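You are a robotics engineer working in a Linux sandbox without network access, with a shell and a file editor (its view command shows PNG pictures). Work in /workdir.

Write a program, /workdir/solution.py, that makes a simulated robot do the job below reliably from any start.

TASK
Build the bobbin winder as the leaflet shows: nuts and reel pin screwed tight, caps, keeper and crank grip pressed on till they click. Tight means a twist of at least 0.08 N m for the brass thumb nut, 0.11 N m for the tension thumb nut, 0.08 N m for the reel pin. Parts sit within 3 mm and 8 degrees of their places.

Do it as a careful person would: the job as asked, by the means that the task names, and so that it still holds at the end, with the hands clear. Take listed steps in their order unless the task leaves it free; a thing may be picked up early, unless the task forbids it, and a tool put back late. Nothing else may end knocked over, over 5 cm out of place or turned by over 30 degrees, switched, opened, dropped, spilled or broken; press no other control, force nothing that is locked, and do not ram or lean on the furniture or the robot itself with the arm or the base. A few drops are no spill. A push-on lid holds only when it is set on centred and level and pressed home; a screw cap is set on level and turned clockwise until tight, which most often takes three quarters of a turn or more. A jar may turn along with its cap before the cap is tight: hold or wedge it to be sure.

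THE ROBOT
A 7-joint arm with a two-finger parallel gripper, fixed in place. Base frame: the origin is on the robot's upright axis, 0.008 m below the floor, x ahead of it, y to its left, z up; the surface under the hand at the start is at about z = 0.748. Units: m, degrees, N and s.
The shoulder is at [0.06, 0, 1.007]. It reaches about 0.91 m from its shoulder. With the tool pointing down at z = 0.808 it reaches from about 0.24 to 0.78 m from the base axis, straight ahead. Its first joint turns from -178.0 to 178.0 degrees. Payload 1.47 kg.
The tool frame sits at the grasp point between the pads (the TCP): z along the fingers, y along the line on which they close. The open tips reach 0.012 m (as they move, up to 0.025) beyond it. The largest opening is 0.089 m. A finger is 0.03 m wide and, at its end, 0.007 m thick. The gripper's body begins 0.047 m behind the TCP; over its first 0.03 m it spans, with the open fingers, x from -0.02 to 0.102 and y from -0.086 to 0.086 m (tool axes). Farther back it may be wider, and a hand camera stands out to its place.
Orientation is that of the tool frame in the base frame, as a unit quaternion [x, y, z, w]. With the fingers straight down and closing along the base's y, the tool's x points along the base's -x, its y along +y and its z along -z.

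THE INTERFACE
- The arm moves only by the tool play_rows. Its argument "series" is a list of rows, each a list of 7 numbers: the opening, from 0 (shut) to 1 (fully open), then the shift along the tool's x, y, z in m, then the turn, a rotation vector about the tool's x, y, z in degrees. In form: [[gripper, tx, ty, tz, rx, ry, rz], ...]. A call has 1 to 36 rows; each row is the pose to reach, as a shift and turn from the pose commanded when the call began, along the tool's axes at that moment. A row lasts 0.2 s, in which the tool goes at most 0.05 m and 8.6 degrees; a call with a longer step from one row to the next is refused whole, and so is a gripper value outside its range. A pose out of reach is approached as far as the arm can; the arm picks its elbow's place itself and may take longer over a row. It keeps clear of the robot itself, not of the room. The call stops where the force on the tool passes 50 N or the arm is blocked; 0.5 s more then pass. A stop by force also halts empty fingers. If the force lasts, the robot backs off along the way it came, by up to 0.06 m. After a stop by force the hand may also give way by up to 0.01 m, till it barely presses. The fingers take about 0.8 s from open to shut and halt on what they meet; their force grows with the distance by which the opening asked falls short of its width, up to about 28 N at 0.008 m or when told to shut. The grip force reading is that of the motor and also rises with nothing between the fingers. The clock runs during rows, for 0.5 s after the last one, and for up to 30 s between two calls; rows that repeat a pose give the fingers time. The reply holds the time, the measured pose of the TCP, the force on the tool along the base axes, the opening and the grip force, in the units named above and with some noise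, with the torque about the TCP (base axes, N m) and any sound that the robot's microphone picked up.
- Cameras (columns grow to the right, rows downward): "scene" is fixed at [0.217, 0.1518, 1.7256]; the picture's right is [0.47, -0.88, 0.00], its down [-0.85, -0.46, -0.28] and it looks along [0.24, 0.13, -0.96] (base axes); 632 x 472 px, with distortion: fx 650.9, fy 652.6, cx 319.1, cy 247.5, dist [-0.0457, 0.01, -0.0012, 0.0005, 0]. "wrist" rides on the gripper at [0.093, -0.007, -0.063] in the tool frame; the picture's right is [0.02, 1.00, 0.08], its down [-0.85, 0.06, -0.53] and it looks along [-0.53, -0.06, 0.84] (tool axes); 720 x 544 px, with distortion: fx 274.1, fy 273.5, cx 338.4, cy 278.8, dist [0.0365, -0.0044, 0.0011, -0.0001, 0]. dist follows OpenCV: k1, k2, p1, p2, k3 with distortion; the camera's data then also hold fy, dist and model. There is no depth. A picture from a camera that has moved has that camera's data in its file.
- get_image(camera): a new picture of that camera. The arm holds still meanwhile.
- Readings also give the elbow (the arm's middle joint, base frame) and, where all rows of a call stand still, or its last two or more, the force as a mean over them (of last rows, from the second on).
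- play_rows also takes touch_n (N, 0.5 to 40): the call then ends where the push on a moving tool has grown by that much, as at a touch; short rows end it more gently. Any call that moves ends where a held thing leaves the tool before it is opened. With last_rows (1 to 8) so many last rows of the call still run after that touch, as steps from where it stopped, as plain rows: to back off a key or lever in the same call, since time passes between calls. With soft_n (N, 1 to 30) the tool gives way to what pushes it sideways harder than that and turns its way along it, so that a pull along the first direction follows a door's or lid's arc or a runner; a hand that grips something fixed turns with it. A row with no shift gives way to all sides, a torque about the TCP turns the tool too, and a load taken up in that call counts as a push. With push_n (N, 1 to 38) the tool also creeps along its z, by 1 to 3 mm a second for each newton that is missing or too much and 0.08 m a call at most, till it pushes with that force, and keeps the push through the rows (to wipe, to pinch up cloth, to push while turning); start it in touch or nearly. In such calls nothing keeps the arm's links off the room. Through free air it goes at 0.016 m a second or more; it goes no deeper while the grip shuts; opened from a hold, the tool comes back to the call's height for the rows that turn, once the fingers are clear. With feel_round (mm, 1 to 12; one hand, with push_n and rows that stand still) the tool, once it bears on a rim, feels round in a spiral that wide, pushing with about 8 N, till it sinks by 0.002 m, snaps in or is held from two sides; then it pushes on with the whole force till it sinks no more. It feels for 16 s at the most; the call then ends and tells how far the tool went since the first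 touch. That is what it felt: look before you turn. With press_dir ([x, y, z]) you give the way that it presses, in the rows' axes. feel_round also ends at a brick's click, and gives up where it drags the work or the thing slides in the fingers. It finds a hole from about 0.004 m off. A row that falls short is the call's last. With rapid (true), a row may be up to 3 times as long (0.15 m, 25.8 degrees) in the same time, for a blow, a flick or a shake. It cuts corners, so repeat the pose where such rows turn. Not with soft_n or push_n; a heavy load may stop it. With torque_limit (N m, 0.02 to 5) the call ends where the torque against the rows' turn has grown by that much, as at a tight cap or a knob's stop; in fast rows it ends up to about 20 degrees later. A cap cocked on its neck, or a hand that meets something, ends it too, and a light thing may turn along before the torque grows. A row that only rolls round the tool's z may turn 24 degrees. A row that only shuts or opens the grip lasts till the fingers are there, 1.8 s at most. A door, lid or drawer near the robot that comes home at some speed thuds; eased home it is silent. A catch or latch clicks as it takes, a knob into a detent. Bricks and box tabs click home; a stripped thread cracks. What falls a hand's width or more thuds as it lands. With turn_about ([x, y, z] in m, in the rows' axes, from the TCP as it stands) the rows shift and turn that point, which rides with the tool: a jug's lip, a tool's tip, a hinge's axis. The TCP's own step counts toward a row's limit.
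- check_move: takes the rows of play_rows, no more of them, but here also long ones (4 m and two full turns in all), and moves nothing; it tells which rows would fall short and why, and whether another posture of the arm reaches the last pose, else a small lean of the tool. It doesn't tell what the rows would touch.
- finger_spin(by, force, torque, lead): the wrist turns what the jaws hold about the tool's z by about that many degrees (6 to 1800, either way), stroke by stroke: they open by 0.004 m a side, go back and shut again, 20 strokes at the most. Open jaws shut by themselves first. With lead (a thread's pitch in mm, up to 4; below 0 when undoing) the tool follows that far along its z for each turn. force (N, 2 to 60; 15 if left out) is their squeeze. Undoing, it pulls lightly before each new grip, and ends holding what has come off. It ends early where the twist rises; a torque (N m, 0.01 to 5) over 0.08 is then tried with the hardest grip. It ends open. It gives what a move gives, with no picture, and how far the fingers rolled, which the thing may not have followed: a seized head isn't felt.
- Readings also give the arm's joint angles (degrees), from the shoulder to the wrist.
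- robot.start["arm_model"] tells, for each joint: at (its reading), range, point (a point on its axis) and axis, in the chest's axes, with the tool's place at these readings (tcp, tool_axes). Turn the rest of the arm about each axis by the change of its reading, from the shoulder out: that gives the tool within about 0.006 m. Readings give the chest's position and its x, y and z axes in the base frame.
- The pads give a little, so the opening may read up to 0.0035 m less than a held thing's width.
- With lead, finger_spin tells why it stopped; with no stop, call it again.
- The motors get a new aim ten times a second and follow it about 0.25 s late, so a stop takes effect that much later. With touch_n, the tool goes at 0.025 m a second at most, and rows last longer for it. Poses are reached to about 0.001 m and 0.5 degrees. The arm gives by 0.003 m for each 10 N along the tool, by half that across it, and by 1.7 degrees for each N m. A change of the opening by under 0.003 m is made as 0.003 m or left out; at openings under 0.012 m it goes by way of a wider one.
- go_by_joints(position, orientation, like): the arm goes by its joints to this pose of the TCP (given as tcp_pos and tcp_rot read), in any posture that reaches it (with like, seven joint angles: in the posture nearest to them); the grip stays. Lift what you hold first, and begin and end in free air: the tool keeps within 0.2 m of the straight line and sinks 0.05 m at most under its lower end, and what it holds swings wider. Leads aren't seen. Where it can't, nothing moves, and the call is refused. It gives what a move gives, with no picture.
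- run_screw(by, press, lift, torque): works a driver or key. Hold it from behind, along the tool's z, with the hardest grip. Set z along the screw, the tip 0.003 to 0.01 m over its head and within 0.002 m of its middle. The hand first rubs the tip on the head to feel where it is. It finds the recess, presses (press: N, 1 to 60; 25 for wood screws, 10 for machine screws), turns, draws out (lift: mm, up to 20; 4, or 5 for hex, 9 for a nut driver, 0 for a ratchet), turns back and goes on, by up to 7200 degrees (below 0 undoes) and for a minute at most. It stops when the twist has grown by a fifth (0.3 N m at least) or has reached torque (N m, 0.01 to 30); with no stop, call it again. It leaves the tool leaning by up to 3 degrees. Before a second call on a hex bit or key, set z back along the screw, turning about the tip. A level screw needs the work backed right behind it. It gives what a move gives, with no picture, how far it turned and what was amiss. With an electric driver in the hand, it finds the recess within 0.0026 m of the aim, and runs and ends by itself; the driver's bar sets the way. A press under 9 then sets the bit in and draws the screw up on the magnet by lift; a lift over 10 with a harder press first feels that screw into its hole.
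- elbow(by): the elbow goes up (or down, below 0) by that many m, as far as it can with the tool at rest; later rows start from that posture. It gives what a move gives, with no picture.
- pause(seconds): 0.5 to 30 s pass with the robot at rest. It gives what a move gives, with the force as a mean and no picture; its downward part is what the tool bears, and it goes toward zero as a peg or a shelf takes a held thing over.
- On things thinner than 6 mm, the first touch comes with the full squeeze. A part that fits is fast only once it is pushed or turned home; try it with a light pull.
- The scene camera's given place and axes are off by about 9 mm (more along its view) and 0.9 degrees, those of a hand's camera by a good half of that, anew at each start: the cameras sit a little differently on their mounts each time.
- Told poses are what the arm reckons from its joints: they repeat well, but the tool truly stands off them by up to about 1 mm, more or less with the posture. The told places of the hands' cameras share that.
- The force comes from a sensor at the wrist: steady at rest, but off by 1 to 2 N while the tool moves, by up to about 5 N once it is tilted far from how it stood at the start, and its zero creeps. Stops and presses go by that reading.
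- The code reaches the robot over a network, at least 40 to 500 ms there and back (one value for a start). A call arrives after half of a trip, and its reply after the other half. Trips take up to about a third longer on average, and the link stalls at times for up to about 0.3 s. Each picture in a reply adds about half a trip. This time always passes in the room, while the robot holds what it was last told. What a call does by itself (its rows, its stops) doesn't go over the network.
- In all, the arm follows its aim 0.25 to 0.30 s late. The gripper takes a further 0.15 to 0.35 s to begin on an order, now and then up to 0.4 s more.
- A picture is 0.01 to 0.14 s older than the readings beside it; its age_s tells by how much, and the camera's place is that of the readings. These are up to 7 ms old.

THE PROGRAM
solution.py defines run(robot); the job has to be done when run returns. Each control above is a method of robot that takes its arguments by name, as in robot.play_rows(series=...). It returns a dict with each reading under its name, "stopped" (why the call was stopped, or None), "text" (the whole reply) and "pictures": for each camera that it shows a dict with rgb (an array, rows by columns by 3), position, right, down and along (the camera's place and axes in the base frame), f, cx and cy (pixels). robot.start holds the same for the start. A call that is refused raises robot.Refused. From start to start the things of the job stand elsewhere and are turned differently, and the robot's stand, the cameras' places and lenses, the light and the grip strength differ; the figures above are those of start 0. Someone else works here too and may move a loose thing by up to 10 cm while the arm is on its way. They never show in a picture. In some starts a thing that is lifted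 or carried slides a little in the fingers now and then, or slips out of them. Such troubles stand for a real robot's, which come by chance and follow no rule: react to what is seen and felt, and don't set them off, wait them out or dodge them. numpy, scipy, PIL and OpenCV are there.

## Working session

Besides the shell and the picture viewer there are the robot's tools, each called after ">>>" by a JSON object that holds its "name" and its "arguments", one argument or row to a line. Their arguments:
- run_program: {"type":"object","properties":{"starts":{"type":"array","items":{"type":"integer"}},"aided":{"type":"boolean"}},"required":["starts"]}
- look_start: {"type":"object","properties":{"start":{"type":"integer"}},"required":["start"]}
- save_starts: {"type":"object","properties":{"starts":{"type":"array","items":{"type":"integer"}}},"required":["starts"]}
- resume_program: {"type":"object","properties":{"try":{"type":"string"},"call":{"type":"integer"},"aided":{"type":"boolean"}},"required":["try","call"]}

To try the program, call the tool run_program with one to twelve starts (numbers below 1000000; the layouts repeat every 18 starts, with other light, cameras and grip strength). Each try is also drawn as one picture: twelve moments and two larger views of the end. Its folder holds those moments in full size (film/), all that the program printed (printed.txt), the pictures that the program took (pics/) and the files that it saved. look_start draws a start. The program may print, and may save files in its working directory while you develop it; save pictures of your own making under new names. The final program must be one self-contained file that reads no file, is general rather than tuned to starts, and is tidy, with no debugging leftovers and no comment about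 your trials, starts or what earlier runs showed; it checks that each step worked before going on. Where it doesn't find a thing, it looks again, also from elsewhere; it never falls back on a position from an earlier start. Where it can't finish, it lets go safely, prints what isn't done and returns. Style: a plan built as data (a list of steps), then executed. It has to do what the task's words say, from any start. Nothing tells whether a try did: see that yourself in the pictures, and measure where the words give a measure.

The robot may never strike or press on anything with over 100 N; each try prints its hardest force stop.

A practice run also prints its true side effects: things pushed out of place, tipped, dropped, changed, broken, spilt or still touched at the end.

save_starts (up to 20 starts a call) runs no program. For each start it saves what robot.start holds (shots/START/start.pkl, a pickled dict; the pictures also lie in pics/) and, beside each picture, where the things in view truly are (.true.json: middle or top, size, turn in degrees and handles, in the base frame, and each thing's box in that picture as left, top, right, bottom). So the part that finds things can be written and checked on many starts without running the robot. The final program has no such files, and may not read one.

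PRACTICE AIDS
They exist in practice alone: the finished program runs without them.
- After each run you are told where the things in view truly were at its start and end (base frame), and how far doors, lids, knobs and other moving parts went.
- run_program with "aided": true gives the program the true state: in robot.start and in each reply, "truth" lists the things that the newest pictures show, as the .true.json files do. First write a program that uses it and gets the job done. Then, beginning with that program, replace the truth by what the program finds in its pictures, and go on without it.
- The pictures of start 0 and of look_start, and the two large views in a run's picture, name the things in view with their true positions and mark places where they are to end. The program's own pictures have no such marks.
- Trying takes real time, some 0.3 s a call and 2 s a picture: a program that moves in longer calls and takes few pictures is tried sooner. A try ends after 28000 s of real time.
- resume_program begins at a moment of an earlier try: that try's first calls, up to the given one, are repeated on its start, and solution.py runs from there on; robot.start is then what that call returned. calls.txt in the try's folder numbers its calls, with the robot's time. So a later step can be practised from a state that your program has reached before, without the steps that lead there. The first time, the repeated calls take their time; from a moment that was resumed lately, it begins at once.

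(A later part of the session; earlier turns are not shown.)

```bash
cd /workdir && cat src/a_head.py src/b_kin.py src/h_arm.py src/i_space.py src/k_grasp.py src/m_run.py
```

```text
"""Builds the bobbin winder shown on the leaflet."""
import copy
import heapq
import itertools
from collections import namedtuple
from functools import cached_property

import cv2
import numpy as np
from scipy import ndimage
from scipy.optimize import least_squares, linear_sum_assignment
from scipy.spatial.transform import Rotation as Rot

MM = 0.001
UP = np.array([0.0, 0.0, 1.0])


def unit(v):
    v = np.asarray(v, float)
    return v / np.maximum(np.linalg.norm(v, axis=-1, keepdims=True), 1e-12)


def wrap(degrees):
    return (degrees + 180.0) % 360.0 - 180.0


def bearing(v):
    return np.degrees(np.arctan2(v[1], v[0]))


def level(heading):
    """The horizontal unit vector with that heading."""
    return np.array([np.cos(np.radians(heading)), np.sin(np.radians(heading)), 0.0])


def turn(axis, degrees):
    return Rot.from_rotvec(np.asarray(axis, float) * np.radians(degrees)).as_matrix()


def facing(heading, pitch=0.0):
    """Tool axes with the fingers down and the camera looking toward the heading; pitch swings the fingers that way."""
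    return turn(UP, heading) @ turn([0, 1, 0], 180.0 - pitch)


def ramp(value, low, high):
    """0 at low, 1 at high, and level beyond them."""
    return np.clip((value - low) / (high - low), 0.0, 1.0)


def leading(items, flags):
    """The items up to the first whose flag is false."""
    return items[:int(np.cumprod(flags).sum())]


def apart(a, b):
    """The distance between points as seen from above."""
    return np.linalg.norm((np.asarray(a) - b)[..., :2], axis=-1)


class Chain:
    """Kinematics of the arm, for many postures at once. Angles are in degrees."""

    def __init__(self, start):
        model = start["arm_model"]
        chest = np.array(start["chest position"])
        self.rest = np.array(model["at"])
        self.limits = np.array(model["range"])
        self.points = np.array(model["point"]) + chest
        self.axes = unit(model["axis"])
        self.tcp = np.array(model["tcp"]) + chest
        self.tool = Rot.from_matrix(np.array(model["tool_axes"]).T).as_matrix()

    def forward(self, q):
        """Tool positions and axes, and each joint's point and axis."""
        change = np.radians(np.atleast_2d(q) - self.rest)
        R, t = np.tile(np.eye(3), (len(change), 1, 1)), np.zeros((len(change), 3))
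        points, axes = [], []
        for point, axis, angle in zip(self.points, self.axes, change.T):
            points.append(R @ point + t)
            axes.append(R @ axis)
            R = R @ Rot.from_rotvec(angle[:, None] * axis).as_matrix()
            t = points[-1] - R @ point
        return R @ self.tcp + t, R @ self.tool, np.stack(points, 1), np.stack(axes, 1)

    def inverse(self, p, R):
        """Postures with the elbow straight up, and how many degrees each is from a limit (below 0: out of reach)."""
        p, R = np.reshape(p, (-1, 3)), np.reshape(R, (-1, 3, 3))
        wrist = p - 0.25 * R[:, :, 2] - self.points[0]
        q = np.tile([0.0, 15.0, 0.0, 110.0, 0.0, 60.0, 0.0], (len(p), 1))
        q[:, 0] = bearing(wrist.T)
        q[:, 6] = wrap(q[:, 0] - bearing(R[:, :, 1].T) - 90.0)
        free = [0, 1, 3, 4, 5, 6]
        for _ in range(30):
            at, axes_now, points, axes = self.forward(q)
            miss = np.hstack([p - at, 0.3 * Rot.from_matrix(R @ axes_now.transpose(0, 2, 1)).as_rotvec()])
            if np.abs(miss).max() < 1e-5:
                break
            J = np.concatenate([np.cross(axes, at[:, None] - points), 0.3 * axes], 2)[:, free]
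            step = np.linalg.solve(J @ J.transpose(0, 2, 1) + 1e-4 * np.eye(6), J @ miss[:, :, None])[:, :, 0]
            q[:, free] += np.degrees(step / np.maximum(1.0, np.abs(step).max(1, keepdims=True) / 0.4))
            q[:, 3] = np.maximum(q[:, 3], 25.0)
        q[:, 6] = wrap(q[:, 6])
        margin = np.minimum(q - self.limits[:, 0], self.limits[:, 1] - q).min(1)
        margin = np.minimum(margin, q[:, 3] - 28.0)
        return q, np.where(np.abs(miss).max(1) < 3e-4, margin, -1.0)


FULL_WIDTH = 0.0888


def tip_reach(width):
    """How far the finger tips stand beyond the TCP at that opening."""
    return np.sqrt(0.055 ** 2 - (width / 2 - 0.009) ** 2) - 0.0299


def finger_boxes(width, inner=None):
    """Boxes (low and high corner, tool frame) round the fingers as they go from that opening to the inner one."""
    out, tip = width / 2, tip_reach(width)
    face = out if inner is None else inner / 2
    end = max(tip, tip_reach(2 * face))
    one = np.array([[[-0.016, face, tip - 0.012], [0.016, out + 0.0075, end]],
                    [[-0.016, face, tip - 0.030], [0.016, out + 0.012, end - 0.012]],
                    [[-0.016, face, tip - 0.045], [0.016, out + 0.020, end - 0.030]],
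                    [[-0.016, face + 0.002, tip - 0.075], [0.016, out + 0.038, end - 0.043]],
                    [[-0.016, min(face, 0.015), -0.100], [0.016, out + 0.042, end - 0.055]]])
    return np.concatenate([one, np.sort(one * [1, -1, 1], axis=1)])


# How far the arm gives to each newton of a push from below.
GIVE = 0.5 * MM


class Trouble(Exception):
    """A move or a check didn't turn out as it should."""


# What may go wrong in a step: also a reckoning that fails on pictures with nothing of use in them.
MISHAPS = (Trouble, ValueError, IndexError)


def between(start, end, step=0.03):
    """Poses from one to another, near enough to each other to be rows."""
    (p, R), (q, S) = start, end
    swing = Rot.from_matrix(R.T @ S).as_rotvec()
    count = int(max(np.linalg.norm(q - p) / step, np.degrees(np.linalg.norm(swing)) / 8.2)) + 1
    return [(p + share * (q - p), R @ Rot.from_rotvec(share * swing).as_matrix()) for share in np.arange(1, count + 1) / count]


class Arm:
    """The robot's controls, with poses in the base frame, and its latest readings."""

    def __init__(self, robot):
        self.robot, self.chain = robot, Chain(robot.start)
        self.clicks = 0
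        self.note(robot.start)
        self.opening = self.width
        self.camera = (np.array(robot.start["pictures"]["wrist"]["position"]) - self.tcp) @ self.tool

    def note(self, reply):
        self.tcp, self.tool = np.array(reply["tcp_pos"]), Rot.from_quat(reply["tcp_rot"]).as_matrix()
        self.force, self.torque = np.array(reply["ft_force"]), np.array(reply["wrist_torque"])
        self.width, self.joints = reply["gripper_width"], np.array(reply["joint angles"])
        self.stopped = reply.get("stopped")
        heard = " ".join(line for line in reply.get("text", "").splitlines() if line.startswith("heard"))
        self.clicks += "snap" in heard or "click" in heard

    def call(self, control, **arguments):
        try:
            self.note(getattr(self.robot, control)(**arguments))
        except self.robot.Refused as refusal:
            raise Trouble(f"the robot refused a move ({refusal})")

    @property
    def pose(self):
        return self.tcp, self.tool

    def play(self, poses, **options):
        """Goes through the poses; tells whether it got to their end."""
        while poses:
            swings = Rot.from_matrix([self.tool.T @ R for _, R in poses[:36]]).as_rotvec(degrees=True)
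            count = int(np.cumprod(np.linalg.norm(swings, axis=1) < 170).sum())
            series = [[min(self.opening / FULL_WIDTH, 1.0), *((p - self.tcp) @ self.tool), *swing]
                      for (p, _), swing in zip(poses, swings[:count])]
            self.call("play_rows", series=np.array(series).tolist(), **options)
            if self.stopped:
                return False
            poses = poses[count:] and between(self.pose, poses[count]) + poses[count + 1:]
        return True

    def move(self, p, R=None, step=0.02, **options):
        return self.play(between(self.pose, (p, self.tool if R is None else R), step), **options)

    def through(self, waypoints):
        return [pose for start, end in zip([self.pose] + waypoints, waypoints) for pose in between(start, end)]

    def follow(self, waypoints):
        """Goes through the waypoints in free air."""
        if not waypoints:
            raise Trouble("there is no free way for the hand")
        p, R = waypoints[-1]
        if self.play(self.through(waypoints)):
            if np.linalg.norm(p - self.tcp) < 2 * MM or self.move(p, R) and np.linalg.norm(p - self.tcp) < 4 * MM:
                return
        raise Trouble(f"the arm stopped short ({self.stopped or 'out of reach'})")

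    def rise(self, height):
        """Goes straight up to that height, or as far as the arm reaches, also out of a push."""
        for _ in range(3):
            poses = between(self.pose, (np.r_[self.tcp[:2], height], self.tool), 0.012)
            poses = leading(poses, self.chain.inverse(*zip(*poses))[1] > 0)
            if self.tcp[2] < height - 2 * MM and not self.play(poses) and "left the tool" not in self.stopped:
                raise Trouble(f"the hand was stopped as it rose ({self.stopped})")

    def lift_elbow(self):
        q, margin = self.chain.inverse(*self.pose)
        if margin[0] > 0 and abs(wrap(q[0, 6] - self.joints[6])) > 6:
            self.call("elbow", by=0.2)

    @property
    def holds(self):
        return self.width > self.opening + 0.003

    def grip(self, opening):
        self.opening = float(np.clip(opening, 0, FULL_WIDTH))
        self.play([self.pose] * 2)

    def bear_down(self, poses, push, pull=0.0, **options):
        """Goes through the poses with a push, then eases it off or turns it into a pull; gives the pull that it then feels."""
        rest = self.force[2]
        self.play(poses, push_n=push, press_dir=(-UP @ self.tool).tolist(), **options)
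        self.move(self.tcp + GIVE * (max(self.force[2] - rest, 0) + pull) * UP, step=0.003)
        return rest - self.force[2]

    def feel_round(self, width):
        self.bear_down([self.pose] * 3, 6, feel_round=width)

    def picture(self, mount):
        return View(self.robot.get_image(camera="wrist")["pictures"]["wrist"], self.tcp, self.tool, self.width, mount)


# Corners, behind and left of the middle of the leaflet's lower edge, beyond which the arm doesn't go.
WALLS = np.array([(0.146, -9.0), (0.096, 0.306), (0.030, 0.420)])
NO_BOXES = np.zeros((0, 2, 3))


def box_distances(points, boxes):
    """For points (..., n, 3), the least distance of any of them from any box; below 0 inside one."""
    gaps = np.abs(points[..., None, :] - boxes.mean(1)) - (boxes[:, 1] - boxes[:, 0]) / 2
    return (np.linalg.norm(np.maximum(gaps, 0), axis=-1) + np.minimum(gaps.max(-1), 0)).min((-1, -2), initial=1.0)


def box_points(boxes, count):
    shares = np.array(list(itertools.product(np.linspace(0, 1, count), repeat=3)))
    return (boxes[:, :1] + shares * (boxes[:, 1:] - boxes[:, :1])).reshape(-1, 3)


def heading_and_pitch(R):
    heading = bearing(R[:, 1]) - 90
    return heading, np.degrees(np.arctan2(R[:, 2] @ level(heading), -R[2, 2]))


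class Space:
    """Where the hand can go, given the leaflets, the table's height and points on the small things."""

    def __init__(self, arm, stands, table, ground, points):
        self.arm, self.stands, self.table, self.ground, self.points = arm, stands, table, ground, points
        self.housing = np.array([[[-0.040, -0.054, -0.150], [0.040, 0.054, -0.075]],
                                 [[-0.060, -0.032, -0.132], [0.000, 0.032, -0.080]],
                                 [[-0.048, -0.048, -0.240], [0.048, 0.048, -0.150]],
                                 [[0.000, -0.020, -0.175], [arm.camera[0] + 0.02, 0.020, arm.camera[2] - 0.02]],
                                 arm.camera + [[-0.020, -0.024, -0.050], [0.034, 0.024, -0.012]],
                                 arm.camera + [[-0.022, -0.024, -0.012], [0.014, 0.024, 0.017]]])

    def from_tall_things(self, points):
        """How far points are from the leaflets, from the wall, and from whatever stands out from it past the table's end."""
        spot = ((points - self.stands[0].foot) @ turn(UP, self.stands[0].heading))[..., None, :2]
        walls = (WALLS - spot).max(-1).min(-1)
        return np.min([walls] + [stand.distance(points) for stand in self.stands], 0)

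    def postures(self, p, R):
        """The arm's postures for these poses, and whether each is within reach and keeps the arm clear."""
        q, margin = self.arm.chain.inverse(p, R)
        joints = self.arm.chain.forward(q)[2][:, 3:]
        links = np.concatenate([joints, (joints[:, 1:] + joints[:, :-1]) / 2], 1)
        fine = (margin > 6) & (np.abs(q[:, 6]) < 162) & (links[..., 2].min(1) > self.table + 0.075)
        for back, least in ((0.13, 0.195), (0.25, 0.175)):
            fine &= apart(p - back * R[:, :, 2], self.arm.chain.points[0]) > least
        return q, fine & (self.from_tall_things(links).min(1) > 0.055)

    def clearance(self, p, R, fingers, held=NO_BOXES):
        """For each pose, how far the hand stays from things; the bulk of the hand has to keep further off."""
        near, bulk = np.concatenate([fingers, held]), self.housing + [[-0.003], [0.003]]
        boxes = np.concatenate([near, bulk])
        outline = p[:, None] + box_points(boxes, 3) @ R.transpose(0, 2, 1)
        lowest = outline[:, -27 * len(bulk):]
        gaps = [(lowest[..., 2] - self.ground(lowest)).min(1), self.from_tall_things(outline).min(1)]
        low, high = outline.min(1) - 0.015, outline.max(1) + 0.015
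        gaps.append([box_distances((self.points[((self.points > a) & (self.points < b)).all(1)] - at) @ axes, boxes)
                     for at, axes, a, b in zip(p, R, low, high)])
        return np.min(gaps, 0)

    def allows(self, poses, fingers, least=0.002):
        """Whether the hand can be in each of these poses."""
        p, R = (np.array(column) for column in zip(*poses))
        return self.postures(p, R)[1] & (self.clearance(p, R, fingers) > least)

    def pick_of(self, poses, fingers, costs=0.0, least=0.0008):
        """The roomiest and handiest of these poses, or None if the hand can be in none."""
        p, R = (np.array(column) for column in zip(*poses))
        q, fine = self.postures(p, R)
        room = np.full(len(p), -1.0)
        room[fine] = self.clearance(p[fine], R[fine], fingers) if fine.any() else []
        costs = costs + self.awkwardness(q, room)
        return poses[np.where(room > least, costs, np.inf).argmin()] if room.max() > least else None

    def awkwardness(self, q, room):
        roll = q[:, 6]
        return 4 * ramp(room, 0.008, 0) ** 2 + np.abs(roll - self.arm.joints[6]) / 400 + ramp(np.abs(roll), 110, 170)

    def route(self, goal, lowest, held=NO_BOXES):
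        """Waypoints to a pose; None if no way is free."""
        return Trip(self, goal, lowest, held).waypoints()


class Trip:
    """A way for the hand to a pose, by stations of x, y, z, heading and pitch. Away from its ends it keeps above a height."""

    def __init__(self, space, goal, lowest, held):
        self.space, self.lowest, self.boxes = space, lowest, (finger_boxes(space.arm.width), held)
        self.ends = np.array([[*p, *heading_and_pitch(R)] for p, R in (space.arm.pose, goal)])
        outward = bearing(self.ends.T)
        self.ends[:, 3] = outward + (self.ends[:, 3] - outward) % 360
        self.room_at_ends = space.clearance(*self.poses(self.ends), *self.boxes)

    def poses(self, stations):
        return stations[:, :3], np.array([facing(*angles) for angles in stations[:, 3:]])

    def strides(self, a, b, length=0.016):
        return np.maximum(np.linalg.norm((a - b)[..., :3], axis=-1) / length, np.linalg.norm((a - b)[..., 3:], axis=-1) / 8)

    def stations(self, corners, length=0.016):
        legs = [np.linspace(a, b, int(self.strides(a, b, length)) + 2)[1:] for a, b in zip(corners, corners[1:])]
        return np.vstack([corners[0], *legs])

    def open_at(self, stations):
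        """Whether the hand can pass each of these stations."""
        (p, R), from_ends = self.poses(stations), self.strides(stations[:, None], self.ends)
        q, fine = self.space.postures(p, R)
        fine[1:] &= np.abs(np.diff(q, axis=0)).max(1) < 45
        fine |= from_ends[:, 0] < 3 * (not fine[0])
        slopes = self.ends[:, 2] + 0.5 * np.maximum(apart(p[:, None], self.ends[:, :3]) - 0.03, 0)
        fine &= p[:, 2] > np.minimum(slopes.min(1), max(self.lowest, self.ends[:, 2].min())) - MM
        least = (self.room_at_ends + MM * np.maximum(from_ends - 6, -1)).min(1).clip(max=0.009)
        return fine & (self.space.clearance(p, R, *self.boxes) > least)

    def is_open(self, corners):
        return self.open_at(self.stations(corners)).all()

    def over_the_top(self):
        """Corners of a way that goes up, across and down, as low as things allow; None if there is none."""
        for height in max(*self.ends[:, 2], self.lowest) + np.array([0, 0.02, 0.04, 0.07, 0.11]):
            corners = self.ends[[0, 0, 1, 1]]
            corners[1:3, 2] = height
            if self.is_open(corners):
                return list(corners)
        return None

    def round_about(self):
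        """Corners of a way found by branching out from both ends at random till the branches meet; None if they don't."""
        chance, trees = np.random.default_rng(0), [[[end]] for end in self.ends]
        leaflet = self.space.stands[0]
        alongs = np.sort((self.ends[:, :3] - leaflet.foot) @ level(leaflet.heading + 90))
        for side, scope in zip([0, 1] * 200, np.linspace(0.02, 0.3, 400)):
            right, left = np.clip(alongs + [-scope, scope], -0.26, 0.26)
            deep, along, rise, heading, pitch = chance.uniform((-0.31, right, 0, 40, -30), (-0.05, left, 0.6 * scope, 320, 10))
            place = leaflet.place(deep, along) + (0.08 + rise) * UP
            aim = np.array([*place, bearing(place) + heading, pitch])
            way = min(trees[side], key=lambda way: self.strides(way[-1], aim) * chance.uniform(1, 2))
            stations = self.stations([way[-1], np.where(chance.random(4)[[0, 0, 1, 2, 3]] < 0.6, aim, way[-1])])
            stations = leading(stations, self.open_at(stations))
            if len(stations) > 2:
                way = way + [stations[-2]]
                trees[side].append(way)
                other = min(trees[1 - side], key=lambda other: self.strides(other[-1], way[-1]))
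                if self.is_open([way[-1], other[-1]]):
                    return self.shortened((other + way[::-1]) if side else (way + other[::-1]))
        return None

    def shortened(self, corners):
        for k in range(len(corners) - 2, 0, -1):
            if self.is_open([corners[k - 1], corners[k + 1]]):
                del corners[k]
        return corners

    def waypoints(self):
        corners = self.over_the_top() or self.round_about()
        return corners and list(zip(*self.poses(self.stations(corners, 0.028))))


# Half the width of a pad.
PAD = 0.015
# How much wider than a part the fingers open to go round it.
SLACK = 0.010
# The least and the most that the hand can pitch close to the table.
PITCHES = (-60, 24)
# How far a part is lifted before it is carried.
LIFT = 0.025
Grasp = namedtuple("Grasp", "pose hold slack")


def grip_width(body):
    return 2 * body.band[0] * MM * body.scale


def fingers_round(body, slack=SLACK):
    return finger_boxes(grip_width(body) + slack, grip_width(body))


def tip_corners(body, slack=SLACK):
    """Points on the ends of the fingers, both shut on a part and opened round it."""
    half = grip_width(body) / 2 / MM + np.array([1, slack / 2 / MM + 8])
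    return lattice((-15, 0, 15), np.r_[half, -half], [tip_reach(grip_width(body)) / MM])


def bounds(body):
    points = body.hull()
    return np.array([[points.min(0), points.max(0)]])


def squared(hold):
    """A part between the fingers as it lies once they have shut on it."""
    return hold.posed(hold.middle * [1, 0, 1], hold.axis * [1, 0, 1])


def pitch_for(hold, tilt=0.0):
    """The pitch of the hand, nearest to straight down, at which a held part has that tilt."""
    upright = np.degrees(np.arctan2(-hold.axis[0], -hold.axis[2]))
    return min(wrap(upright + tilt), wrap(upright - tilt), key=abs)


def best_pitch(hold, tilt):
    """The nearest that the hand can come to that pitch close to the table."""
    return np.clip(pitch_for(hold, tilt), PITCHES[0] - 36 * hold.by_shaft, PITCHES[1])


def hover(grasp):
    """The pose short of a grasp from which the fingers slide round the part."""
    p, R = grasp.pose
    return p - R[:, 2] * (tip_reach(grip_width(grasp.hold)) - bounds(grasp.hold)[0, 0, 2] + 0.016), R


def lean_left(hold, tilt):
    """How far a held part stays from that tilt at the hand's best pitch, as a share of what it would fall back from."""
    lean = pitch_for(hold, tilt) - best_pitch(hold, tilt)
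    return abs(lean / (tilt - np.degrees(np.arctan2(grip_width(hold), hold.height))))


def can_rest(hold, tilt):
    """Whether a held part can be set down at that tilt without the fingers touching down first."""
    tips, part = ((points @ facing(0, best_pitch(hold, tilt))[2]).min() for points in (tip_corners(hold), hold.hull()))
    return lean_left(hold, tilt) < 0.55 and tips > part - 0.0015 * (hold.height < 0.005)


def approaches(body, tilt):
    """Yields the tool's axes, with a cost, in which a part can be taken so as to be set down at that tilt."""
    if 1 < body.tilt < 179:
        headings = {bearing(body.axis) + side + skew: abs(skew) / 4 for side in (0, 180) for skew in (0, -7, 7, -14, 14)}
    else:
        headings = dict.fromkeys(range(0, 360, 10), 0.0)
    for (heading, cost), pitch in itertools.product(headings.items(), range(PITCHES[0], PITCHES[1], 10)):
        R = facing(heading, pitch)
        lean = lean_left(body.within(0, R), tilt)
        if lean < 0.5:
            yield R, cost + 6 * lean + (pitch != 0) + max(pitch / 10, -pitch / 20)


def grasps_with(space, body, tilt, slack):
    _, low, high = body.band
    half, tip, fingers = (high - low) / 2 * MM * body.scale, tip_reach(grip_width(body)), fingers_round(body, slack)
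    seats = np.array([(x * MM, 0, tip - depth) for x in (0, -5, 5, -9, 9, -12, 12)
                      for depth in (half, *MM * np.array([-2, -1, 0, 0.5, 1, 2, 3, 4, 6, 8]))])
    R, costs = (np.array(column) for column in zip(*approaches(body, tilt)))
    p = body.at((low + high) / 2) - seats @ R.transpose(0, 2, 1)
    band = seats[:, None] + np.linspace(-half, half, 21)[:, None] * (body.axis @ R)[:, None, None]
    margin = np.minimum(PAD - np.abs(band[..., 0]), tip - band[..., 2])
    covered = (margin > -1e-5).mean(-1) * 2 * half
    corners = p[:, :, None] + (tip_corners(body, slack) @ R.transpose(0, 2, 1))[:, None]
    above = (corners[..., 2] - space.ground(corners)).min(-1)
    fine = (covered > min(0.003, 0.8 * half)) & (margin.max(-1) > min(0.25 * slack, 0.8 * half)) & (above > 0.2 * MM)
    if body.tilt == 0:
        fine &= corners[..., 2].min(-1) > body.at(min(low - 0.1, max(low - 1, 1.2)))[2]
    costs = (3 * ramp(covered, min(2 * half, 0.010), 0) + ramp(margin.max(-1), 0.005, 0.002) + 2 * ramp(above, 1.3 * MM, 0)
             + (np.abs(seats[:, 0]) + np.abs(tip - half - seats[:, 2]) / 2) / 0.015 + costs[:, None])
    costs = np.where(fine, costs, np.inf).reshape(len(R), 7, -1)
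    turns, offsets = np.nonzero(np.isfinite(costs).any(2))
    depths = costs.argmin(2)[turns, offsets]
    p, R, costs = p[turns, offsets * costs.shape[2] + depths], R[turns], costs[turns, offsets, depths]
    if not len(p):
        return
    q, fine = space.postures(p, R)
    waiting = [(costs[k] + space.awkwardness(q[[k]], 1.0)[0], k, False) for k in np.flatnonzero(fine)]
    heapq.heapify(waiting)
    while waiting:
        _, k, checked = heapq.heappop(waiting)
        grasp = Grasp((p[k], R[k]), squared(body.within(p[k], R[k])), slack)
        if not checked:
            room = space.clearance(p[[k]], R[[k]], fingers)[0] if can_rest(grasp.hold, tilt) else 0.0
            if room > 0.5 * MM:
                heapq.heappush(waiting, (costs[k] + space.awkwardness(q[[k]], room)[0], k, True))
        elif space.allows([*between(grasp.pose, hover(grasp), 0.015), (p[k] + LIFT * UP, R[k])], fingers, 0.5 * MM).all():
            yield grasp


def grasps(space, body, tilt=0):
    """Yields the ways in which the hand can take a part so as to set it down at that tilt, the best first."""
    for slack in (SLACK, 0.0039) if next(approaches(body, tilt), None) else ():
        yield from grasps_with(space, body, tilt, slack)


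def run(robot):
    job, steps = Job(robot), list(STEPS)
    try:
        job.prepare()
        while steps:
            job.do(steps[0])
            steps.pop(0)
        print("The bobbin winder is built.")
    except MISHAPS as mishap:
        print(f"Stopped, since {mishap}. Not fitted: {', '.join(step.part for step in steps)}.")
    try:
        job.withdraw(steps[0] if steps else STEPS[-1])
    except MISHAPS as mishap:
        print(f"The hand could not be withdrawn: {mishap}.")
```

```bash
cd /workdir && cat src/j_bench.py src/f_table.py x_log.py x_run.py sm.sh ev.sh tl.py
```

```text
ROUGH_TABLE = 0.748
# A height of the TCP over the table at which the fingers pass over every part.
HIGH = 0.125
# The score from which a sighting needs no second look.
SURE = 0.4
NUDGES = lattice(np.arange(-2, 2.1), np.arange(-2, 2.1), [0])
# Places to take pictures of, behind and left of the middle of the leaflet's lower edge.
SURVEY = [(-0.30, -0.24), (-0.17, -0.24), (-0.05, -0.24), (0.06, -0.28), (-0.05, -0.08), (-0.17, -0.08), (-0.30, -0.08),
          (-0.30, 0.08), (-0.17, 0.08), (-0.05, 0.08), (0.06, 0.26), (-0.05, 0.24), (-0.17, 0.24), (-0.30, 0.24)]
# The tilts at which parts come to rest, besides upright.
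TILTS = {"crank grip": (90, 180), "idler cap": (45, 90, 180), "bobbin keeper": (45, 90, 180), "reel cap": (25, 90, 180),
         "hand wheel": (7, 15, 162), "idler wheel": (15, 90, 165, 180), "spindle pulley": (25, 90, 110), "reel pin": (90, 95, 101),
         "tension disc": (20, 40), "felt washer": (20, 40), "thread reel": (15, 90)}
# Views of the base for calibrating the camera: heading against the base's bearing, pitch, outward shift and height.
CALIBRATION_VIEWS = [(-20, 0, -0.04, 0.22), (-75, 0, -0.03, 0.16), (-170, 0, -0.08, 0.17), (75, 0, -0.03, 0.16),
                     (20, 25, -0.04, 0.15), (20, -20, -0.03, 0.18)]


class Bench:
    """What is known of the table and the things on it, and the ways of finding out more."""

    def __init__(self, arm):
        self.arm, self.mount, self.white = arm, np.zeros(6), np.full(3, 160.0)
        self.base, self.stands, self.boards, self.pedestals = None, [], [], []
        self.loose, self.missing, self.built, self.views = [], [], [], []

    def look(self):
        view = self.arm.picture(self.mount)
        view.white, view.screens = self.white, self.stands
        return view

    def assembly(self):
        """The posts, and the parts built onto them so far."""
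        return [Body(name, self.base.place(local), UP, self.base.scale) for name, local in [*POSTS.items(), *self.built]]

    def ground(self, points):
        rise = PLATE[2] * (self.base.beyond(points) < MM)
        for board in self.boards:
            rise = np.maximum(rise, BOARD * (board.beyond(points) < MM))
        return self.base.table + rise * MM * self.base.scale

    def space(self, ignored=None, added=()):
        points = [self.base.place(lattice(np.linspace(-110, 110, 38), np.linspace(-42, 42, 15), [-4]) / MM)]
        for body in [*self.assembly(), *self.loose, *added]:
            if body is not ignored:
                points.append(body.hull())
        for wheel in (body for body in self.loose if body.name == "hand wheel" and body is not ignored):
            points.append([wheel.at(26) + 0.8 * wheel.radius * level(angle) for angle in range(0, 360, 10)])
        return Space(self.arm, self.stands, self.base.table, self.ground, np.vstack(points))

    def swing_to(self, p, heading, pitch=0.0):
        """Goes by the joints to the nearest pose within reach; for use high above the table."""
        for inward, twist in itertools.product(np.arange(0, 0.2, 0.02), (0, -20, 20)):
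            place, R = p - inward * np.sign(apart(p, 0) - 0.5) * level(bearing(p)), facing(heading + twist, pitch)
            q, margin = self.arm.chain.inverse(place, R)
            if margin[0] > 14:
                return self.arm.call("go_by_joints", position=place.tolist(), like=q[0].tolist(),
                                     orientation=Rot.from_matrix(R).as_quat().tolist())

    def find_base(self):
        for toward in (0, 40, -40, 20, -20):
            self.swing_to(0.38 * level(toward) + 1.05 * UP, toward - 20)
            views = [self.look()]
            base = spot_base(views[0], 0.5 * level(toward) + (ROUGH_TABLE + 0.01) * UP, (0.45, 0.55), range(0, 180, 3), (0.92, 1, 1.08))
            if base is None:
                continue
            for heading, pitch, outward, height in CALIBRATION_VIEWS:
                ahead = bearing(base.top)
                self.swing_to(np.r_[base.top[:2], ROUGH_TABLE + height] + outward * level(ahead), ahead + heading, pitch)
                views.append(self.look())
            base, mount, agreeing = calibrate(views, base)
            leaflet = find_leaflet(views, base) if (agreeing > 50).sum() >= 5 else None
            if leaflet:
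                break
        else:
            raise Trouble("the winder's base and its leaflet were not found")
        self.mount, self.white = mount, paper_colour(views, leaflet)
        self.stands += [leaflet] + find_neighbours(views, leaflet)
        for view in views:
            view.white = self.white
        self.base = max((base, base._replace(yaw=base.yaw + 180)),
                        key=lambda way: sum(agreement(views[1:], way.post(name))[0] for name in POSTS))

    def feel_plate(self):
        """Touches the plate, and sets the heights that the camera gives by it."""
        self.arm.grip(0.012)
        space, spot = self.space(), self.base.place(BARE_PLATE[0])
        poses = [(spot + (tip_reach(self.arm.width) + 0.010) * UP, facing(heading)) for heading in range(0, 360, 10)]
        pose = space.pick_of(poses, finger_boxes(self.arm.width), least=0.005)
        if pose:
            self.arm.follow(space.route(pose, space.table + HIGH))
            self.arm.move(pose[0] - 0.018 * UP, pose[1], 0.003, touch_n=3)
            error = self.arm.tcp[2] - tip_reach(self.arm.width) - spot[2]
            if self.arm.stopped and abs(error) < 0.004:
                self.mount[2] -= error
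                self.base = self.base._replace(top=self.base.top + error * UP)
                self.stands[:] = [stand._replace(foot=stand.foot + error * UP) for stand in self.stands]

    def view_of(self, target, distance, heading=None, slant=18):
        """Takes a picture of a place, if the hand can get there; as far as may be, toward that heading and at that slant."""
        space, now = self.space(), heading_and_pitch(self.arm.tool)[0]
        options = np.array(list(itertools.product(range(0, 360, 15), (0, -20, -40, 20), (6, 18, 33), (0, 0.03, 0.06, 0.12))))
        toward, pitch, angle, further = options.T
        R = np.array([facing(*angles) for angles in options[:, :2]])
        sight = np.column_stack([-np.tan(np.radians(angle)), 0 * angle, 1 + 0 * angle]) * (distance + further[:, None])
        p = target - (R @ (sight + self.arm.camera)[..., None])[..., 0]
        q, fine = space.postures(p, R)
        fine &= p[:, 2] > space.table + (0.045 if self.boards else HIGH - 0.012)
        costs = (np.abs(wrap(toward - now)) / 200 if heading is None else np.abs(wrap(toward - heading)) / 25)
        costs += space.awkwardness(q, 1.0) + np.abs(pitch) / 15 + np.abs(angle + pitch - slant) / 30 + further / 0.04
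        fingers = finger_boxes(self.arm.width)
        roomy = (k for k in np.flatnonzero(fine)[np.argsort(costs[fine])] if space.clearance(p[[k]], R[[k]], fingers)[0] > 0.014)
        for k in itertools.islice(roomy, 3):
            way = space.route((p[k], R[k]), space.table + HIGH - 0.012)
            if way:
                return [self.look()] if self.arm.play(self.arm.through(way)) else []
        return []

    def views_round(self, target, distance, headings):
        return [view for heading in headings for view in self.view_of(target, distance, heading, 33)]

    def survey(self):
        """Pictures of the whole table, from above the tallest of the parts."""
        return [view for deep, along in SURVEY for view in self.view_of(self.stands[0].place(deep, along), 0.18)]

    def follow_base(self, views):
        """Takes up small shifts of the base; tells whether it is still about where it was."""
        base, _, agreeing = fit_base([view.past(self.assembly()) for view in views], self.base, 3, (6, 3, 2))
        if agreeing.max(initial=0) < 35 or apart(base.top, self.base.top) > 0.005:
            return False
        self.base = base
        return True

    def find_base_again(self):
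        for distance, half_size in ((0.20, 0.25), (0.30, 0.35)):
            for view in self.view_of(self.base.top, distance, self.base.yaw + 90) or self.view_of(self.base.top, distance):
                base = spot_base(view, self.base.top, (half_size,) * 2, self.base.yaw + np.arange(-90, 90, 3), [self.base.scale])
                if base:
                    base = fit_base([view], base._replace(top=np.r_[base.top[:2], self.base.top[2]]), 3)[0]
                    self.base = max((base, base._replace(yaw=base.yaw + 180)), key=lambda way: sum(
                        agreement([view], Body(name, way.place(local), UP, way.scale))[0]
                        for name, local in [*POSTS.items(), *self.built]))
                    return
        raise Trouble("the base was not found again")

    def unclaimed(self, points):
        """Whether nothing that is known stands at these points."""
        return np.all([stand.distance(points) > 2 * MM for stand in self.stands]
                      + [apart(points, body.middle) > body.radius + MM for body in self.assembly() + self.loose], 0)

    def plan(self, middle, half_sizes):
        return Plan(self.views, np.r_[middle[:2], self.base.table], self.stands[0].heading, half_sizes, self.unclaimed, self.ground)

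    def sightings(self, plan, names, count):
        """Places where these parts may be. One that isn't plainly standing somewhere is also sought in other poses."""
        scale = self.base.scale
        sightings = [sighting for name in set(names) for sighting in spot_upright(plan, name, scale, count)]
        standing = [body for _, body in share_out(sightings, names, SURE)
                    if "wood" not in body.shape.finishes and not self.on_an_edge(body)]
        for name in set(names) - {"pin holder"}:
            if names.count(name) > sum(body.name == name for body in standing):
                radius, _, finish = OUTLINES[name][1]
                heights = scale * (min(radius, 15) + np.array([-3, 0, BOARD, PLATE[2]]))
                for length in (0,) + RODS.get(name, ()):
                    places = [place for place in plan.peaks(scale * radius, heights, finish, scale * length)
                              if all(apart(place, body.middle) > body.radius + 2 * MM for body in standing)]
                    sightings += spot_fallen(plan, name, scale, places[:(count + 1) // 2], TILTS.get(name, (20, 45, 90)))
        return [Sighting(score * (0.3 + 1.2 * plan.relief(body) if body.name == "crank grip" else 1), body) for score, body in sightings]

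    def on_an_edge(self, body):
        return any(-3 * MM < raised.beyond(body.middle) < body.radius + MM for raised in [self.base, *self.boards])

    def take_stock(self, plan):
        """Finds the missing parts in a plan, with a closer look wherever there is doubt."""
        sightings, visited = self.sightings(plan, self.missing, 14 if len(self.missing) > 3 else 6), []
        for _ in range(12):
            found = share_out(sightings, self.missing)
            weakest = {name: min([s.score for s in found if s.body.name == name], default=0) for name in self.missing}
            rivals = [s for s in sightings if s.score > max(0.7 * weakest[s.body.name], 0.1)
                      and all(apart(s.body.middle, body.middle) > body.radius + 0.012 for _, body in found)]
            doubts = [s for s in found if s.score < SURE or s.body.tilt > 0 or self.on_an_edge(s.body)]
            doubts = [body for _, body in doubts + sorted(rivals, key=lambda s: -s.score)
                      if body.name != "pin holder" and all(apart(body.middle, place) > 0.015 for place in visited)]
            if not doubts:
                break
            place, way = doubts[0].middle, bearing(doubts[0].axis) if doubts[0].tilt > 60 else self.stands[0].heading + 90
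            self.loose, known = self.loose + [body for _, body in found], self.loose
            try:
                self.views += self.views_round(place, 0.11, (way, way + 180))
            finally:
                self.loose = known
            visited.append(place)
            names = {body.name for _, body in sightings if apart(body.middle, place) < 0.015}
            names |= {name for name, score in weakest.items() if score < SURE}
            sightings = [s for s in sightings if apart(s.body.middle, place) >= 0.015] + [
                s for name in names for s in self.sightings(self.plan(place, (0.05, 0.05)), [name], 3)
                if apart(s.body.middle, place) < 0.015]
        for _, body in share_out(sightings, self.missing, 0.2):
            self.missing.remove(body.name)
            self.loose.append(self.at_rest(body))
        self.missing = [name for name in self.missing if name != "pin holder"]

    def at_rest(self, body):
        """Tidies a sighting: which way up the part is, and just what it stands on."""
        if body.name in EITHER_WAY_UP and body.tilt > 90:
            body = body.flipped()
        if body.name in CAPS:
            body = hole_end_first(self.views, body)
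        if body.radius * np.radians(body.tilt) > 1.2 * MM:
            return body._replace(by_shaft=body.name == "reel pin")
        levels = self.base.table + MM * body.scale * np.array((0, BOARD, *HOLDERS.get(body.name, ())))
        if self.base.beyond(body.middle) < 0:
            levels = self.base.top[2:]
        foot = np.r_[body.middle[:2], levels[np.abs(levels - body.foot[2]).argmin()]]
        return fit_body(best_views(self.views, foot), body._replace(foot=foot, axis=UP), np.eye(3)[:2] * MM)

    def lose(self, body):
        self.missing += [other.name for other in self.loose if other is body]
        self.loose = [other for other in self.loose if other is not body]

    def search(self, near=None):
        """Takes new pictures, round a place or of the whole table, and sets right what is known of the loose parts."""
        if near is None:
            self.views, plan_area = self.survey(), (self.stands[0].place(-0.11, 0), (0.27, 0.40))
        else:
            near = np.r_[near[:2], self.base.table]
            places = [near + 0.06 * level(self.stands[0].heading + angle) for angle in (45, 135, 225, 315)]
            self.views, plan_area = [view for place in places for view in self.view_of(place, 0.18)], (near, (0.15, 0.15))
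        self.follow_base(self.views)
        for body in list(self.loose):
            views = best_views(self.views, body.middle)
            if len(views) > 1 and body.name != "pin holder" and slide(views, body, NUDGES).score < 0.12:
                self.lose(body)
        plan = self.plan(*plan_area)
        if not self.boards:
            self.boards = find_boards(plan)
            self.stands[1:] = find_neighbours(self.views, self.stands[0]) or self.stands[1:]
        self.take_stock(plan)

    def crank_heading(self, views, wheel, name="crank pin"):
        """The way from the wheel's middle to its crank pin, or to the grip on it."""
        throws = CRANK_THROW * MM * wheel.scale * np.array([level(angle) for angle in range(0, 360, 2)]).reshape(-1, 9, 3)
        score, pin = max((slide(views, Body(name, wheel.at(10) + arc[4], UP, wheel.scale), arc - arc[4]) for arc in throws),
                         key=lambda sighting: sighting.score)
        if score < 0.07:
            raise Trouble(f"the {name} was not seen")
        way = bearing(pin.foot - wheel.foot)
        return bearing(fit_body(views, pin, [level(way + 90) * MM]).foot - wheel.foot)

    def free_spots(self, near, radius, pale):
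        """Flat, open places on and between the boards, the handiest first. A pale part shows best on the winder's plate."""
        ends, ahead = [board.middle for board in self.boards], level(self.stands[0].heading)
        spots = (np.linspace(*ends, 30)[:, None] + np.outer(np.linspace(-0.11, 0.11, 15), ahead)).reshape(-1, 3)
        room = np.min([self.base.beyond(spots), self.stands[0].distance(spots) - 0.02]
                      + [np.abs(board.beyond(spots)) + 0.004 for board in self.boards]
                      + [apart(spots, body.middle) - body.radius for body in self.loose]
                      + [apart(spots, place) - 0.010 for place in self.pedestals], 0) - radius
        spots[:, 2] = self.ground(spots)
        order = np.argsort(apart(spots, near) + 0.5 * np.abs(apart(spots, 0) - 0.5) + 0.3 * ramp(room, 0.04, 0.01))
        on_plate = [spot for spot in self.base.place(BARE_PLATE)
                    if pale and all(apart(spot, body.middle) > body.radius + 0.025 for body in self.loose)]
        spots = spots[order][room[order] > 0.015][:160]
        return on_plate + list(spots[::1 + len(spots) // 40])


class Stand(namedtuple("Stand", "foot heading half_width")):
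    """A leaflet leaning back on its stand: the middle of its lower edge, the heading in which one faces it, half its width."""
    LEAN, DEPTH, HEIGHT = np.radians(18.0), 0.145, 0.315

    def place(self, deep, along):
        """A point on the table, so far behind and left of the middle of the lower edge."""
        return self.foot + deep * level(self.heading) + along * level(self.heading + 90)

    def local(self, points):
        """How far points are in front of the sheet, behind its lower edge, beyond its sides, and above the table."""
        deep, along, high = np.moveaxis((points - self.foot) @ turn(UP, self.heading), -1, 0)
        return high * np.sin(self.LEAN) - deep * np.cos(self.LEAN), deep, np.abs(along) - self.half_width, high

    def distance(self, points):
        front, deep, beyond, high = self.local(points)
        gaps = np.stack([np.maximum(front, deep - self.DEPTH), beyond, high - self.HEIGHT])
        return np.linalg.norm(np.maximum(gaps, 0), axis=0) + np.minimum(gaps.max(0), 0)

    def hides(self, eye, points):
        near, far = self.local(eye)[0], self.local(points)[0]
        share = np.abs(near) / (np.abs(near) + np.abs(far) + 1e-9)
        _, _, beyond, high = self.local(eye + share[..., None] * (points - eye))
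        return (near * far < 0) & (beyond < 0) & (high < self.HEIGHT)


def paper_edges(views, middle, half_size):
    """A function that tells how strong a step from table to paper is along lines, given by heading, distances and stations."""
    chart = Chart(middle, 0.0, (half_size, half_size), 1.5 * MM)
    layers = []
    for view in views:
        colours, shown = view.from_above(chart.points)
        layers.append(np.ma.masked_array(colours.min(-1) - 0.5 * np.ptp(colours, axis=-1), ~shown))
    pale = np.ma.median(np.ma.stack(layers), 0).filled(np.nan)

    def steps(heading, ahead, along):
        line = middle + np.multiply.outer(ahead, level(heading))[..., None, :] + np.outer(along, level(heading + 90))
        paper, wood = (ndimage.map_coordinates(pale, np.moveaxis(chart.index(line + d * level(heading)), -1, 0), order=1)
                       for d in (3 * MM, -3 * MM))
        return np.clip(np.nan_to_num(paper - wood), 0, None)

    return steps


def best_run(flags):
    """The ends of the stretch in which true flags outnumber false ones the most."""
    gain = np.cumsum(np.where(flags, 1, -1))
    return np.unravel_index(np.triu(gain[None] - gain[:, None]).argmax(), (len(gain),) * 2)


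def find_leaflet(views, base):
    """The leaflet's lower edge: a long straight step from table to paper that all views put at the same place."""
    origin = np.r_[base.top[:2], base.table]
    steps = paper_edges(views, origin, 0.42)
    aheads, along = np.arange(0.05, 0.34, 2 * MM), np.arange(-0.25, 0.25, 5 * MM)
    headings = bearing(origin) + np.arange(-80, 80, 0.5)
    scores = np.array([np.sqrt(steps(heading, aheads, along)).mean(1) for heading in headings])
    i, j = np.unravel_index(ndimage.gaussian_filter(scores, 1).argmax(), scores.shape)
    along = np.arange(-0.34, 0.34, MM)
    step = steps(headings[i], aheads[j], along)
    first, last = along[list(best_run(step > 0.3 * np.percentile(step, 75)))]
    if not 0.3 < last - first < 0.5:
        return None
    return Stand(origin + aheads[j] * level(headings[i]) + (first + last) / 2 * level(headings[i] + 90),
                 headings[i], (last - first) / 2)


def find_neighbours(views, leaflet):
    """Other leaflets that stand in line with this one."""
    stands = []
    for side in (-1, 1):
        outward = side * level(leaflet.heading + 90)
        middle = leaflet.foot + (leaflet.half_width + 0.24) * outward
        aheads, along = np.arange(-0.03, 0.03, 2 * MM), np.arange(-0.19, 0.19, MM)
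        steps = paper_edges(views, middle, 0.2)(leaflet.heading, aheads, side * along)
        j = np.sqrt(steps).mean(1).argmax()
        first, last = along[list(best_run(steps[j] > 25))]
        if last - first > 0.08:
            stands.append(Stand(middle + aheads[j] * level(leaflet.heading) + (first + 0.25) * outward, leaflet.heading, 0.25))
    return stands


def paper_colour(views, leaflet):
    margin = (leaflet.foot + 4 * MM * (UP + np.tan(Stand.LEAN) * level(leaflet.heading))
              + np.outer(np.linspace(-0.9, 0.9, 60) * leaflet.half_width, level(leaflet.heading + 90)))
    return np.median(np.vstack([colours[shown & (colours.max(1) < 250)]
                                for colours, shown in (view.from_above(margin) for view in views)]), 0)

import pickle, time
np.set_printoptions(precision=2,suppress=True,linewidth=200)
class Spy:
    """dev only: logs calls"""
    def __init__(s,robot): s.r=robot; s.start=robot.start; s.Refused=robot.Refused; s.o=robot.start; s.shots=[]; s.t0=time.time(); s.n=0; s.log=open('log.txt','w'); s.truth=robot.start.get('truth')
    def __getattr__(s,name):
        def f(**k):
            s.n+=1
            o=getattr(s.r,name)(**k)
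            if name=='get_image':
                pic=dict(o['pictures'][k['camera']]); pic['rgb']=cv2.imencode('.png',np.asarray(pic['rgb'],np.uint8))[1]
                s.shots.append(dict(n=s.n,pic=pic,cam=k['camera'],truth=o.get('truth'),o={k:v for k,v in s.o.items() if k in('tcp_pos','tcp_rot','gripper_width')})); s.truth=o.get('truth')
                print(s.n,'PIC',len(s.shots)-1,file=s.log)
            else:
                s.o=o
                extra=[l for l in o['text'].split('\n') if l.split(':')[0] not in s.start or l.startswith('stopped')]; extra=[l.replace('the arm took longer over some rows, to go no faster than its joints allow','') for l in extra]
                print(s.n,'t%.0f r%.0f'%(o['time_s'],time.time()-s.t0),name,{a:(b if a!='series' else (len(b),np.round(b[-1],4).tolist())) for a,b in k.items() if a not in('like','orientation','position')},o['tcp_pos'],'h%.0f p%.0f'%heading_and_pitch(Rot.from_quat(o['tcp_rot']).as_matrix()),'F',o['ft_force'],'T',o['wrist_torque'],'w',o['gripper_width'],o['grip_force'],*extra,file=s.log)
            return o
        return f
    def say(s,*a):
        print('#',*a,file=s.log); s.log.flush()
        if a[0]=='TROUBLE' and not isinstance(a[1],Trouble):
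            import traceback; traceback.print_exc(file=s.log)
    def dump(s,**k): s.log.flush(); pickle.dump(dict(shots=s.shots,**k),open('shots.pkl','wb'))
def state(b): return dict(mount=b.mount,white=b.white,base=b.base and tuple(b.base),stands=[tuple(s) for s in b.stands],loose=[tuple(s) for s in b.loose],fitted=[tuple(s) for s in b.assembly()],boards=[tuple(s) for s in b.boards],built=b.built,pedestals=b.pedestals,missing=b.missing)
_run=run; _do=Job.do; _prep=Job.prepare; STATES=[]; JOBS=[]
def do(job,step):
    r=job.arm.robot; r.say('STEP',step.part); STATES.append(copy.deepcopy(dict(state(job.bench),n=r.n))); return _do(job,step)
def prep(job):
    JOBS.append(job); _prep(job)
    if job.bench.missing: print('missing',job.bench.missing)
    for x in job.bench.loose: job.arm.robot.say('found',x.name,x.middle*1e3,'tilt %.0f'%x.tilt)
Job.do=do; Job.prepare=prep
def run(robot):
    robot=Spy(robot)
    try: _run(robot); JOBS[0].bench.look()
    finally: robot.dump(states=STATES,**state(JOBS[0].bench))
import os
_N=int(''.join(c for c in os.getcwd().split('start')[-1] if c.isdigit()) or 0) if 'start' in os.getcwd() else 0
if 900<=_N<1800:
    _rng=np.random.default_rng(_N); _travel=Job.travel; _drops=set(_rng.choice(19,5,replace=False))|({15} if _N%2 else set())
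    def travel(job,space,pose):
        k=len(STATES)-1
        if job.hold and k in _drops:
            _drops.discard(k); job.arm.lift_elbow(); way=space.route(pose,0.0,bounds(job.hold))
            if way:
                job.arm.follow(way[:1+int(len(way)*_rng.uniform(.25,.85))]); job.arm.grip(job.arm.width+.008); job.arm.grip(0)
                job.arm.robot.say('DROPPED',job.hold.name); raise Trouble('the held thing left the tool')
        return _travel(job,space,pose)
    Job.travel=travel
#!/bin/bash
# summary: sm.sh 018_start12
awk '/^[0-9]+ t/{n=$1;t=$2;r=$3} /^# found/{next} /^# STEP/{printf "\n%s %s %s %s |",n,t,r,substr($0,8);next} /^#/{printf " %s;",substr($0,3)} END{print ""}' /workdir/runs/$1/log.txt | sed -E 's/([0-9]\.[0-9][0-9])[0-9]+/\1/g; s/ +/ /g; s/\b0\.([0-9])/.\1/g; s/take [a-z ]+ 0 \[\] hold/take/g; s/\[ /[/g; s/ \]/]/g'
#!/bin/bash
# ev.sh RUN PATTERN BEFORE AFTER [max] : compact log round a match
grep -m${5:-1} -B$3 -A$4 -- "$2" /workdir/runs/$1/log.txt | sed -E "s/play_rows \{'series': //; s/joints allow a turn[^]]*]//; s/, /,/g; s/mean force[^]]*]//; s/\b0\.([0-9])/.\1/g; s/press_dir[^]]*]//; s/ T \[[^]]*\]//; s/stops so far.*N//; s/ r[0-9]+ / /; s/\(([0-9]+),\[[^]]*\]\)/\1/; s/the commanded pose.*//; s/the force on the tool changed by as much as was asked/TOUCH/; s/'//g; s/ +/ /g; s/([0-9]\.[0-9]{4})[0-9]+/\1/g" | cut -c1-${W:-170}
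"""tl.py RUN from to [every]: terse table of calls"""
import sys,re
a,b=int(sys.argv[2]),int(sys.argv[3]); pat=sys.argv[4] if len(sys.argv)>4 else ''; n=0
for l in open(f'/workdir/runs/{sys.argv[1]}/log.txt'):
    m=re.match(r"(\d+) ",l); n=int(m[1]) if m else n
    if not a<=n<=b: continue
    m=re.match(r"(\d+) t\d+ r\d+ play_rows \{'series': \((\d+), \[(.*?)\]\)(.*?)\} \[(.*?)\] h(\S+) p(\S+) F \[(.*?)\] T \[(.*?)\] w (\S+)",l)
    if not m:
        if l[0]=='#': print(l.strip()[:110])
        continue
    if not re.search(pat,l): continue
    f=lambda s,k=1,d=0:' '.join('%.*f'%(d,float(x)*k) for x in s.split(','))
    r=m[3].split(','); st=re.search(r'stopped in row \d+: (.{28})',l); hd=re.search(r'heard: \w+',l)
    print(m[1],'x'+m[2],'d',f(','.join(r[1:4]),1e3,1),'rz%.0f'%float(r[6]),'@',f(m[5],1e3,1),'h'+m[6],'p'+m[7],'F',f(m[8]),'Tz'+m[9].split(',')[2],'w%.1f'%(float(m[10])*1e3),st[1] if st else '',hd[0] if hd else '')
```

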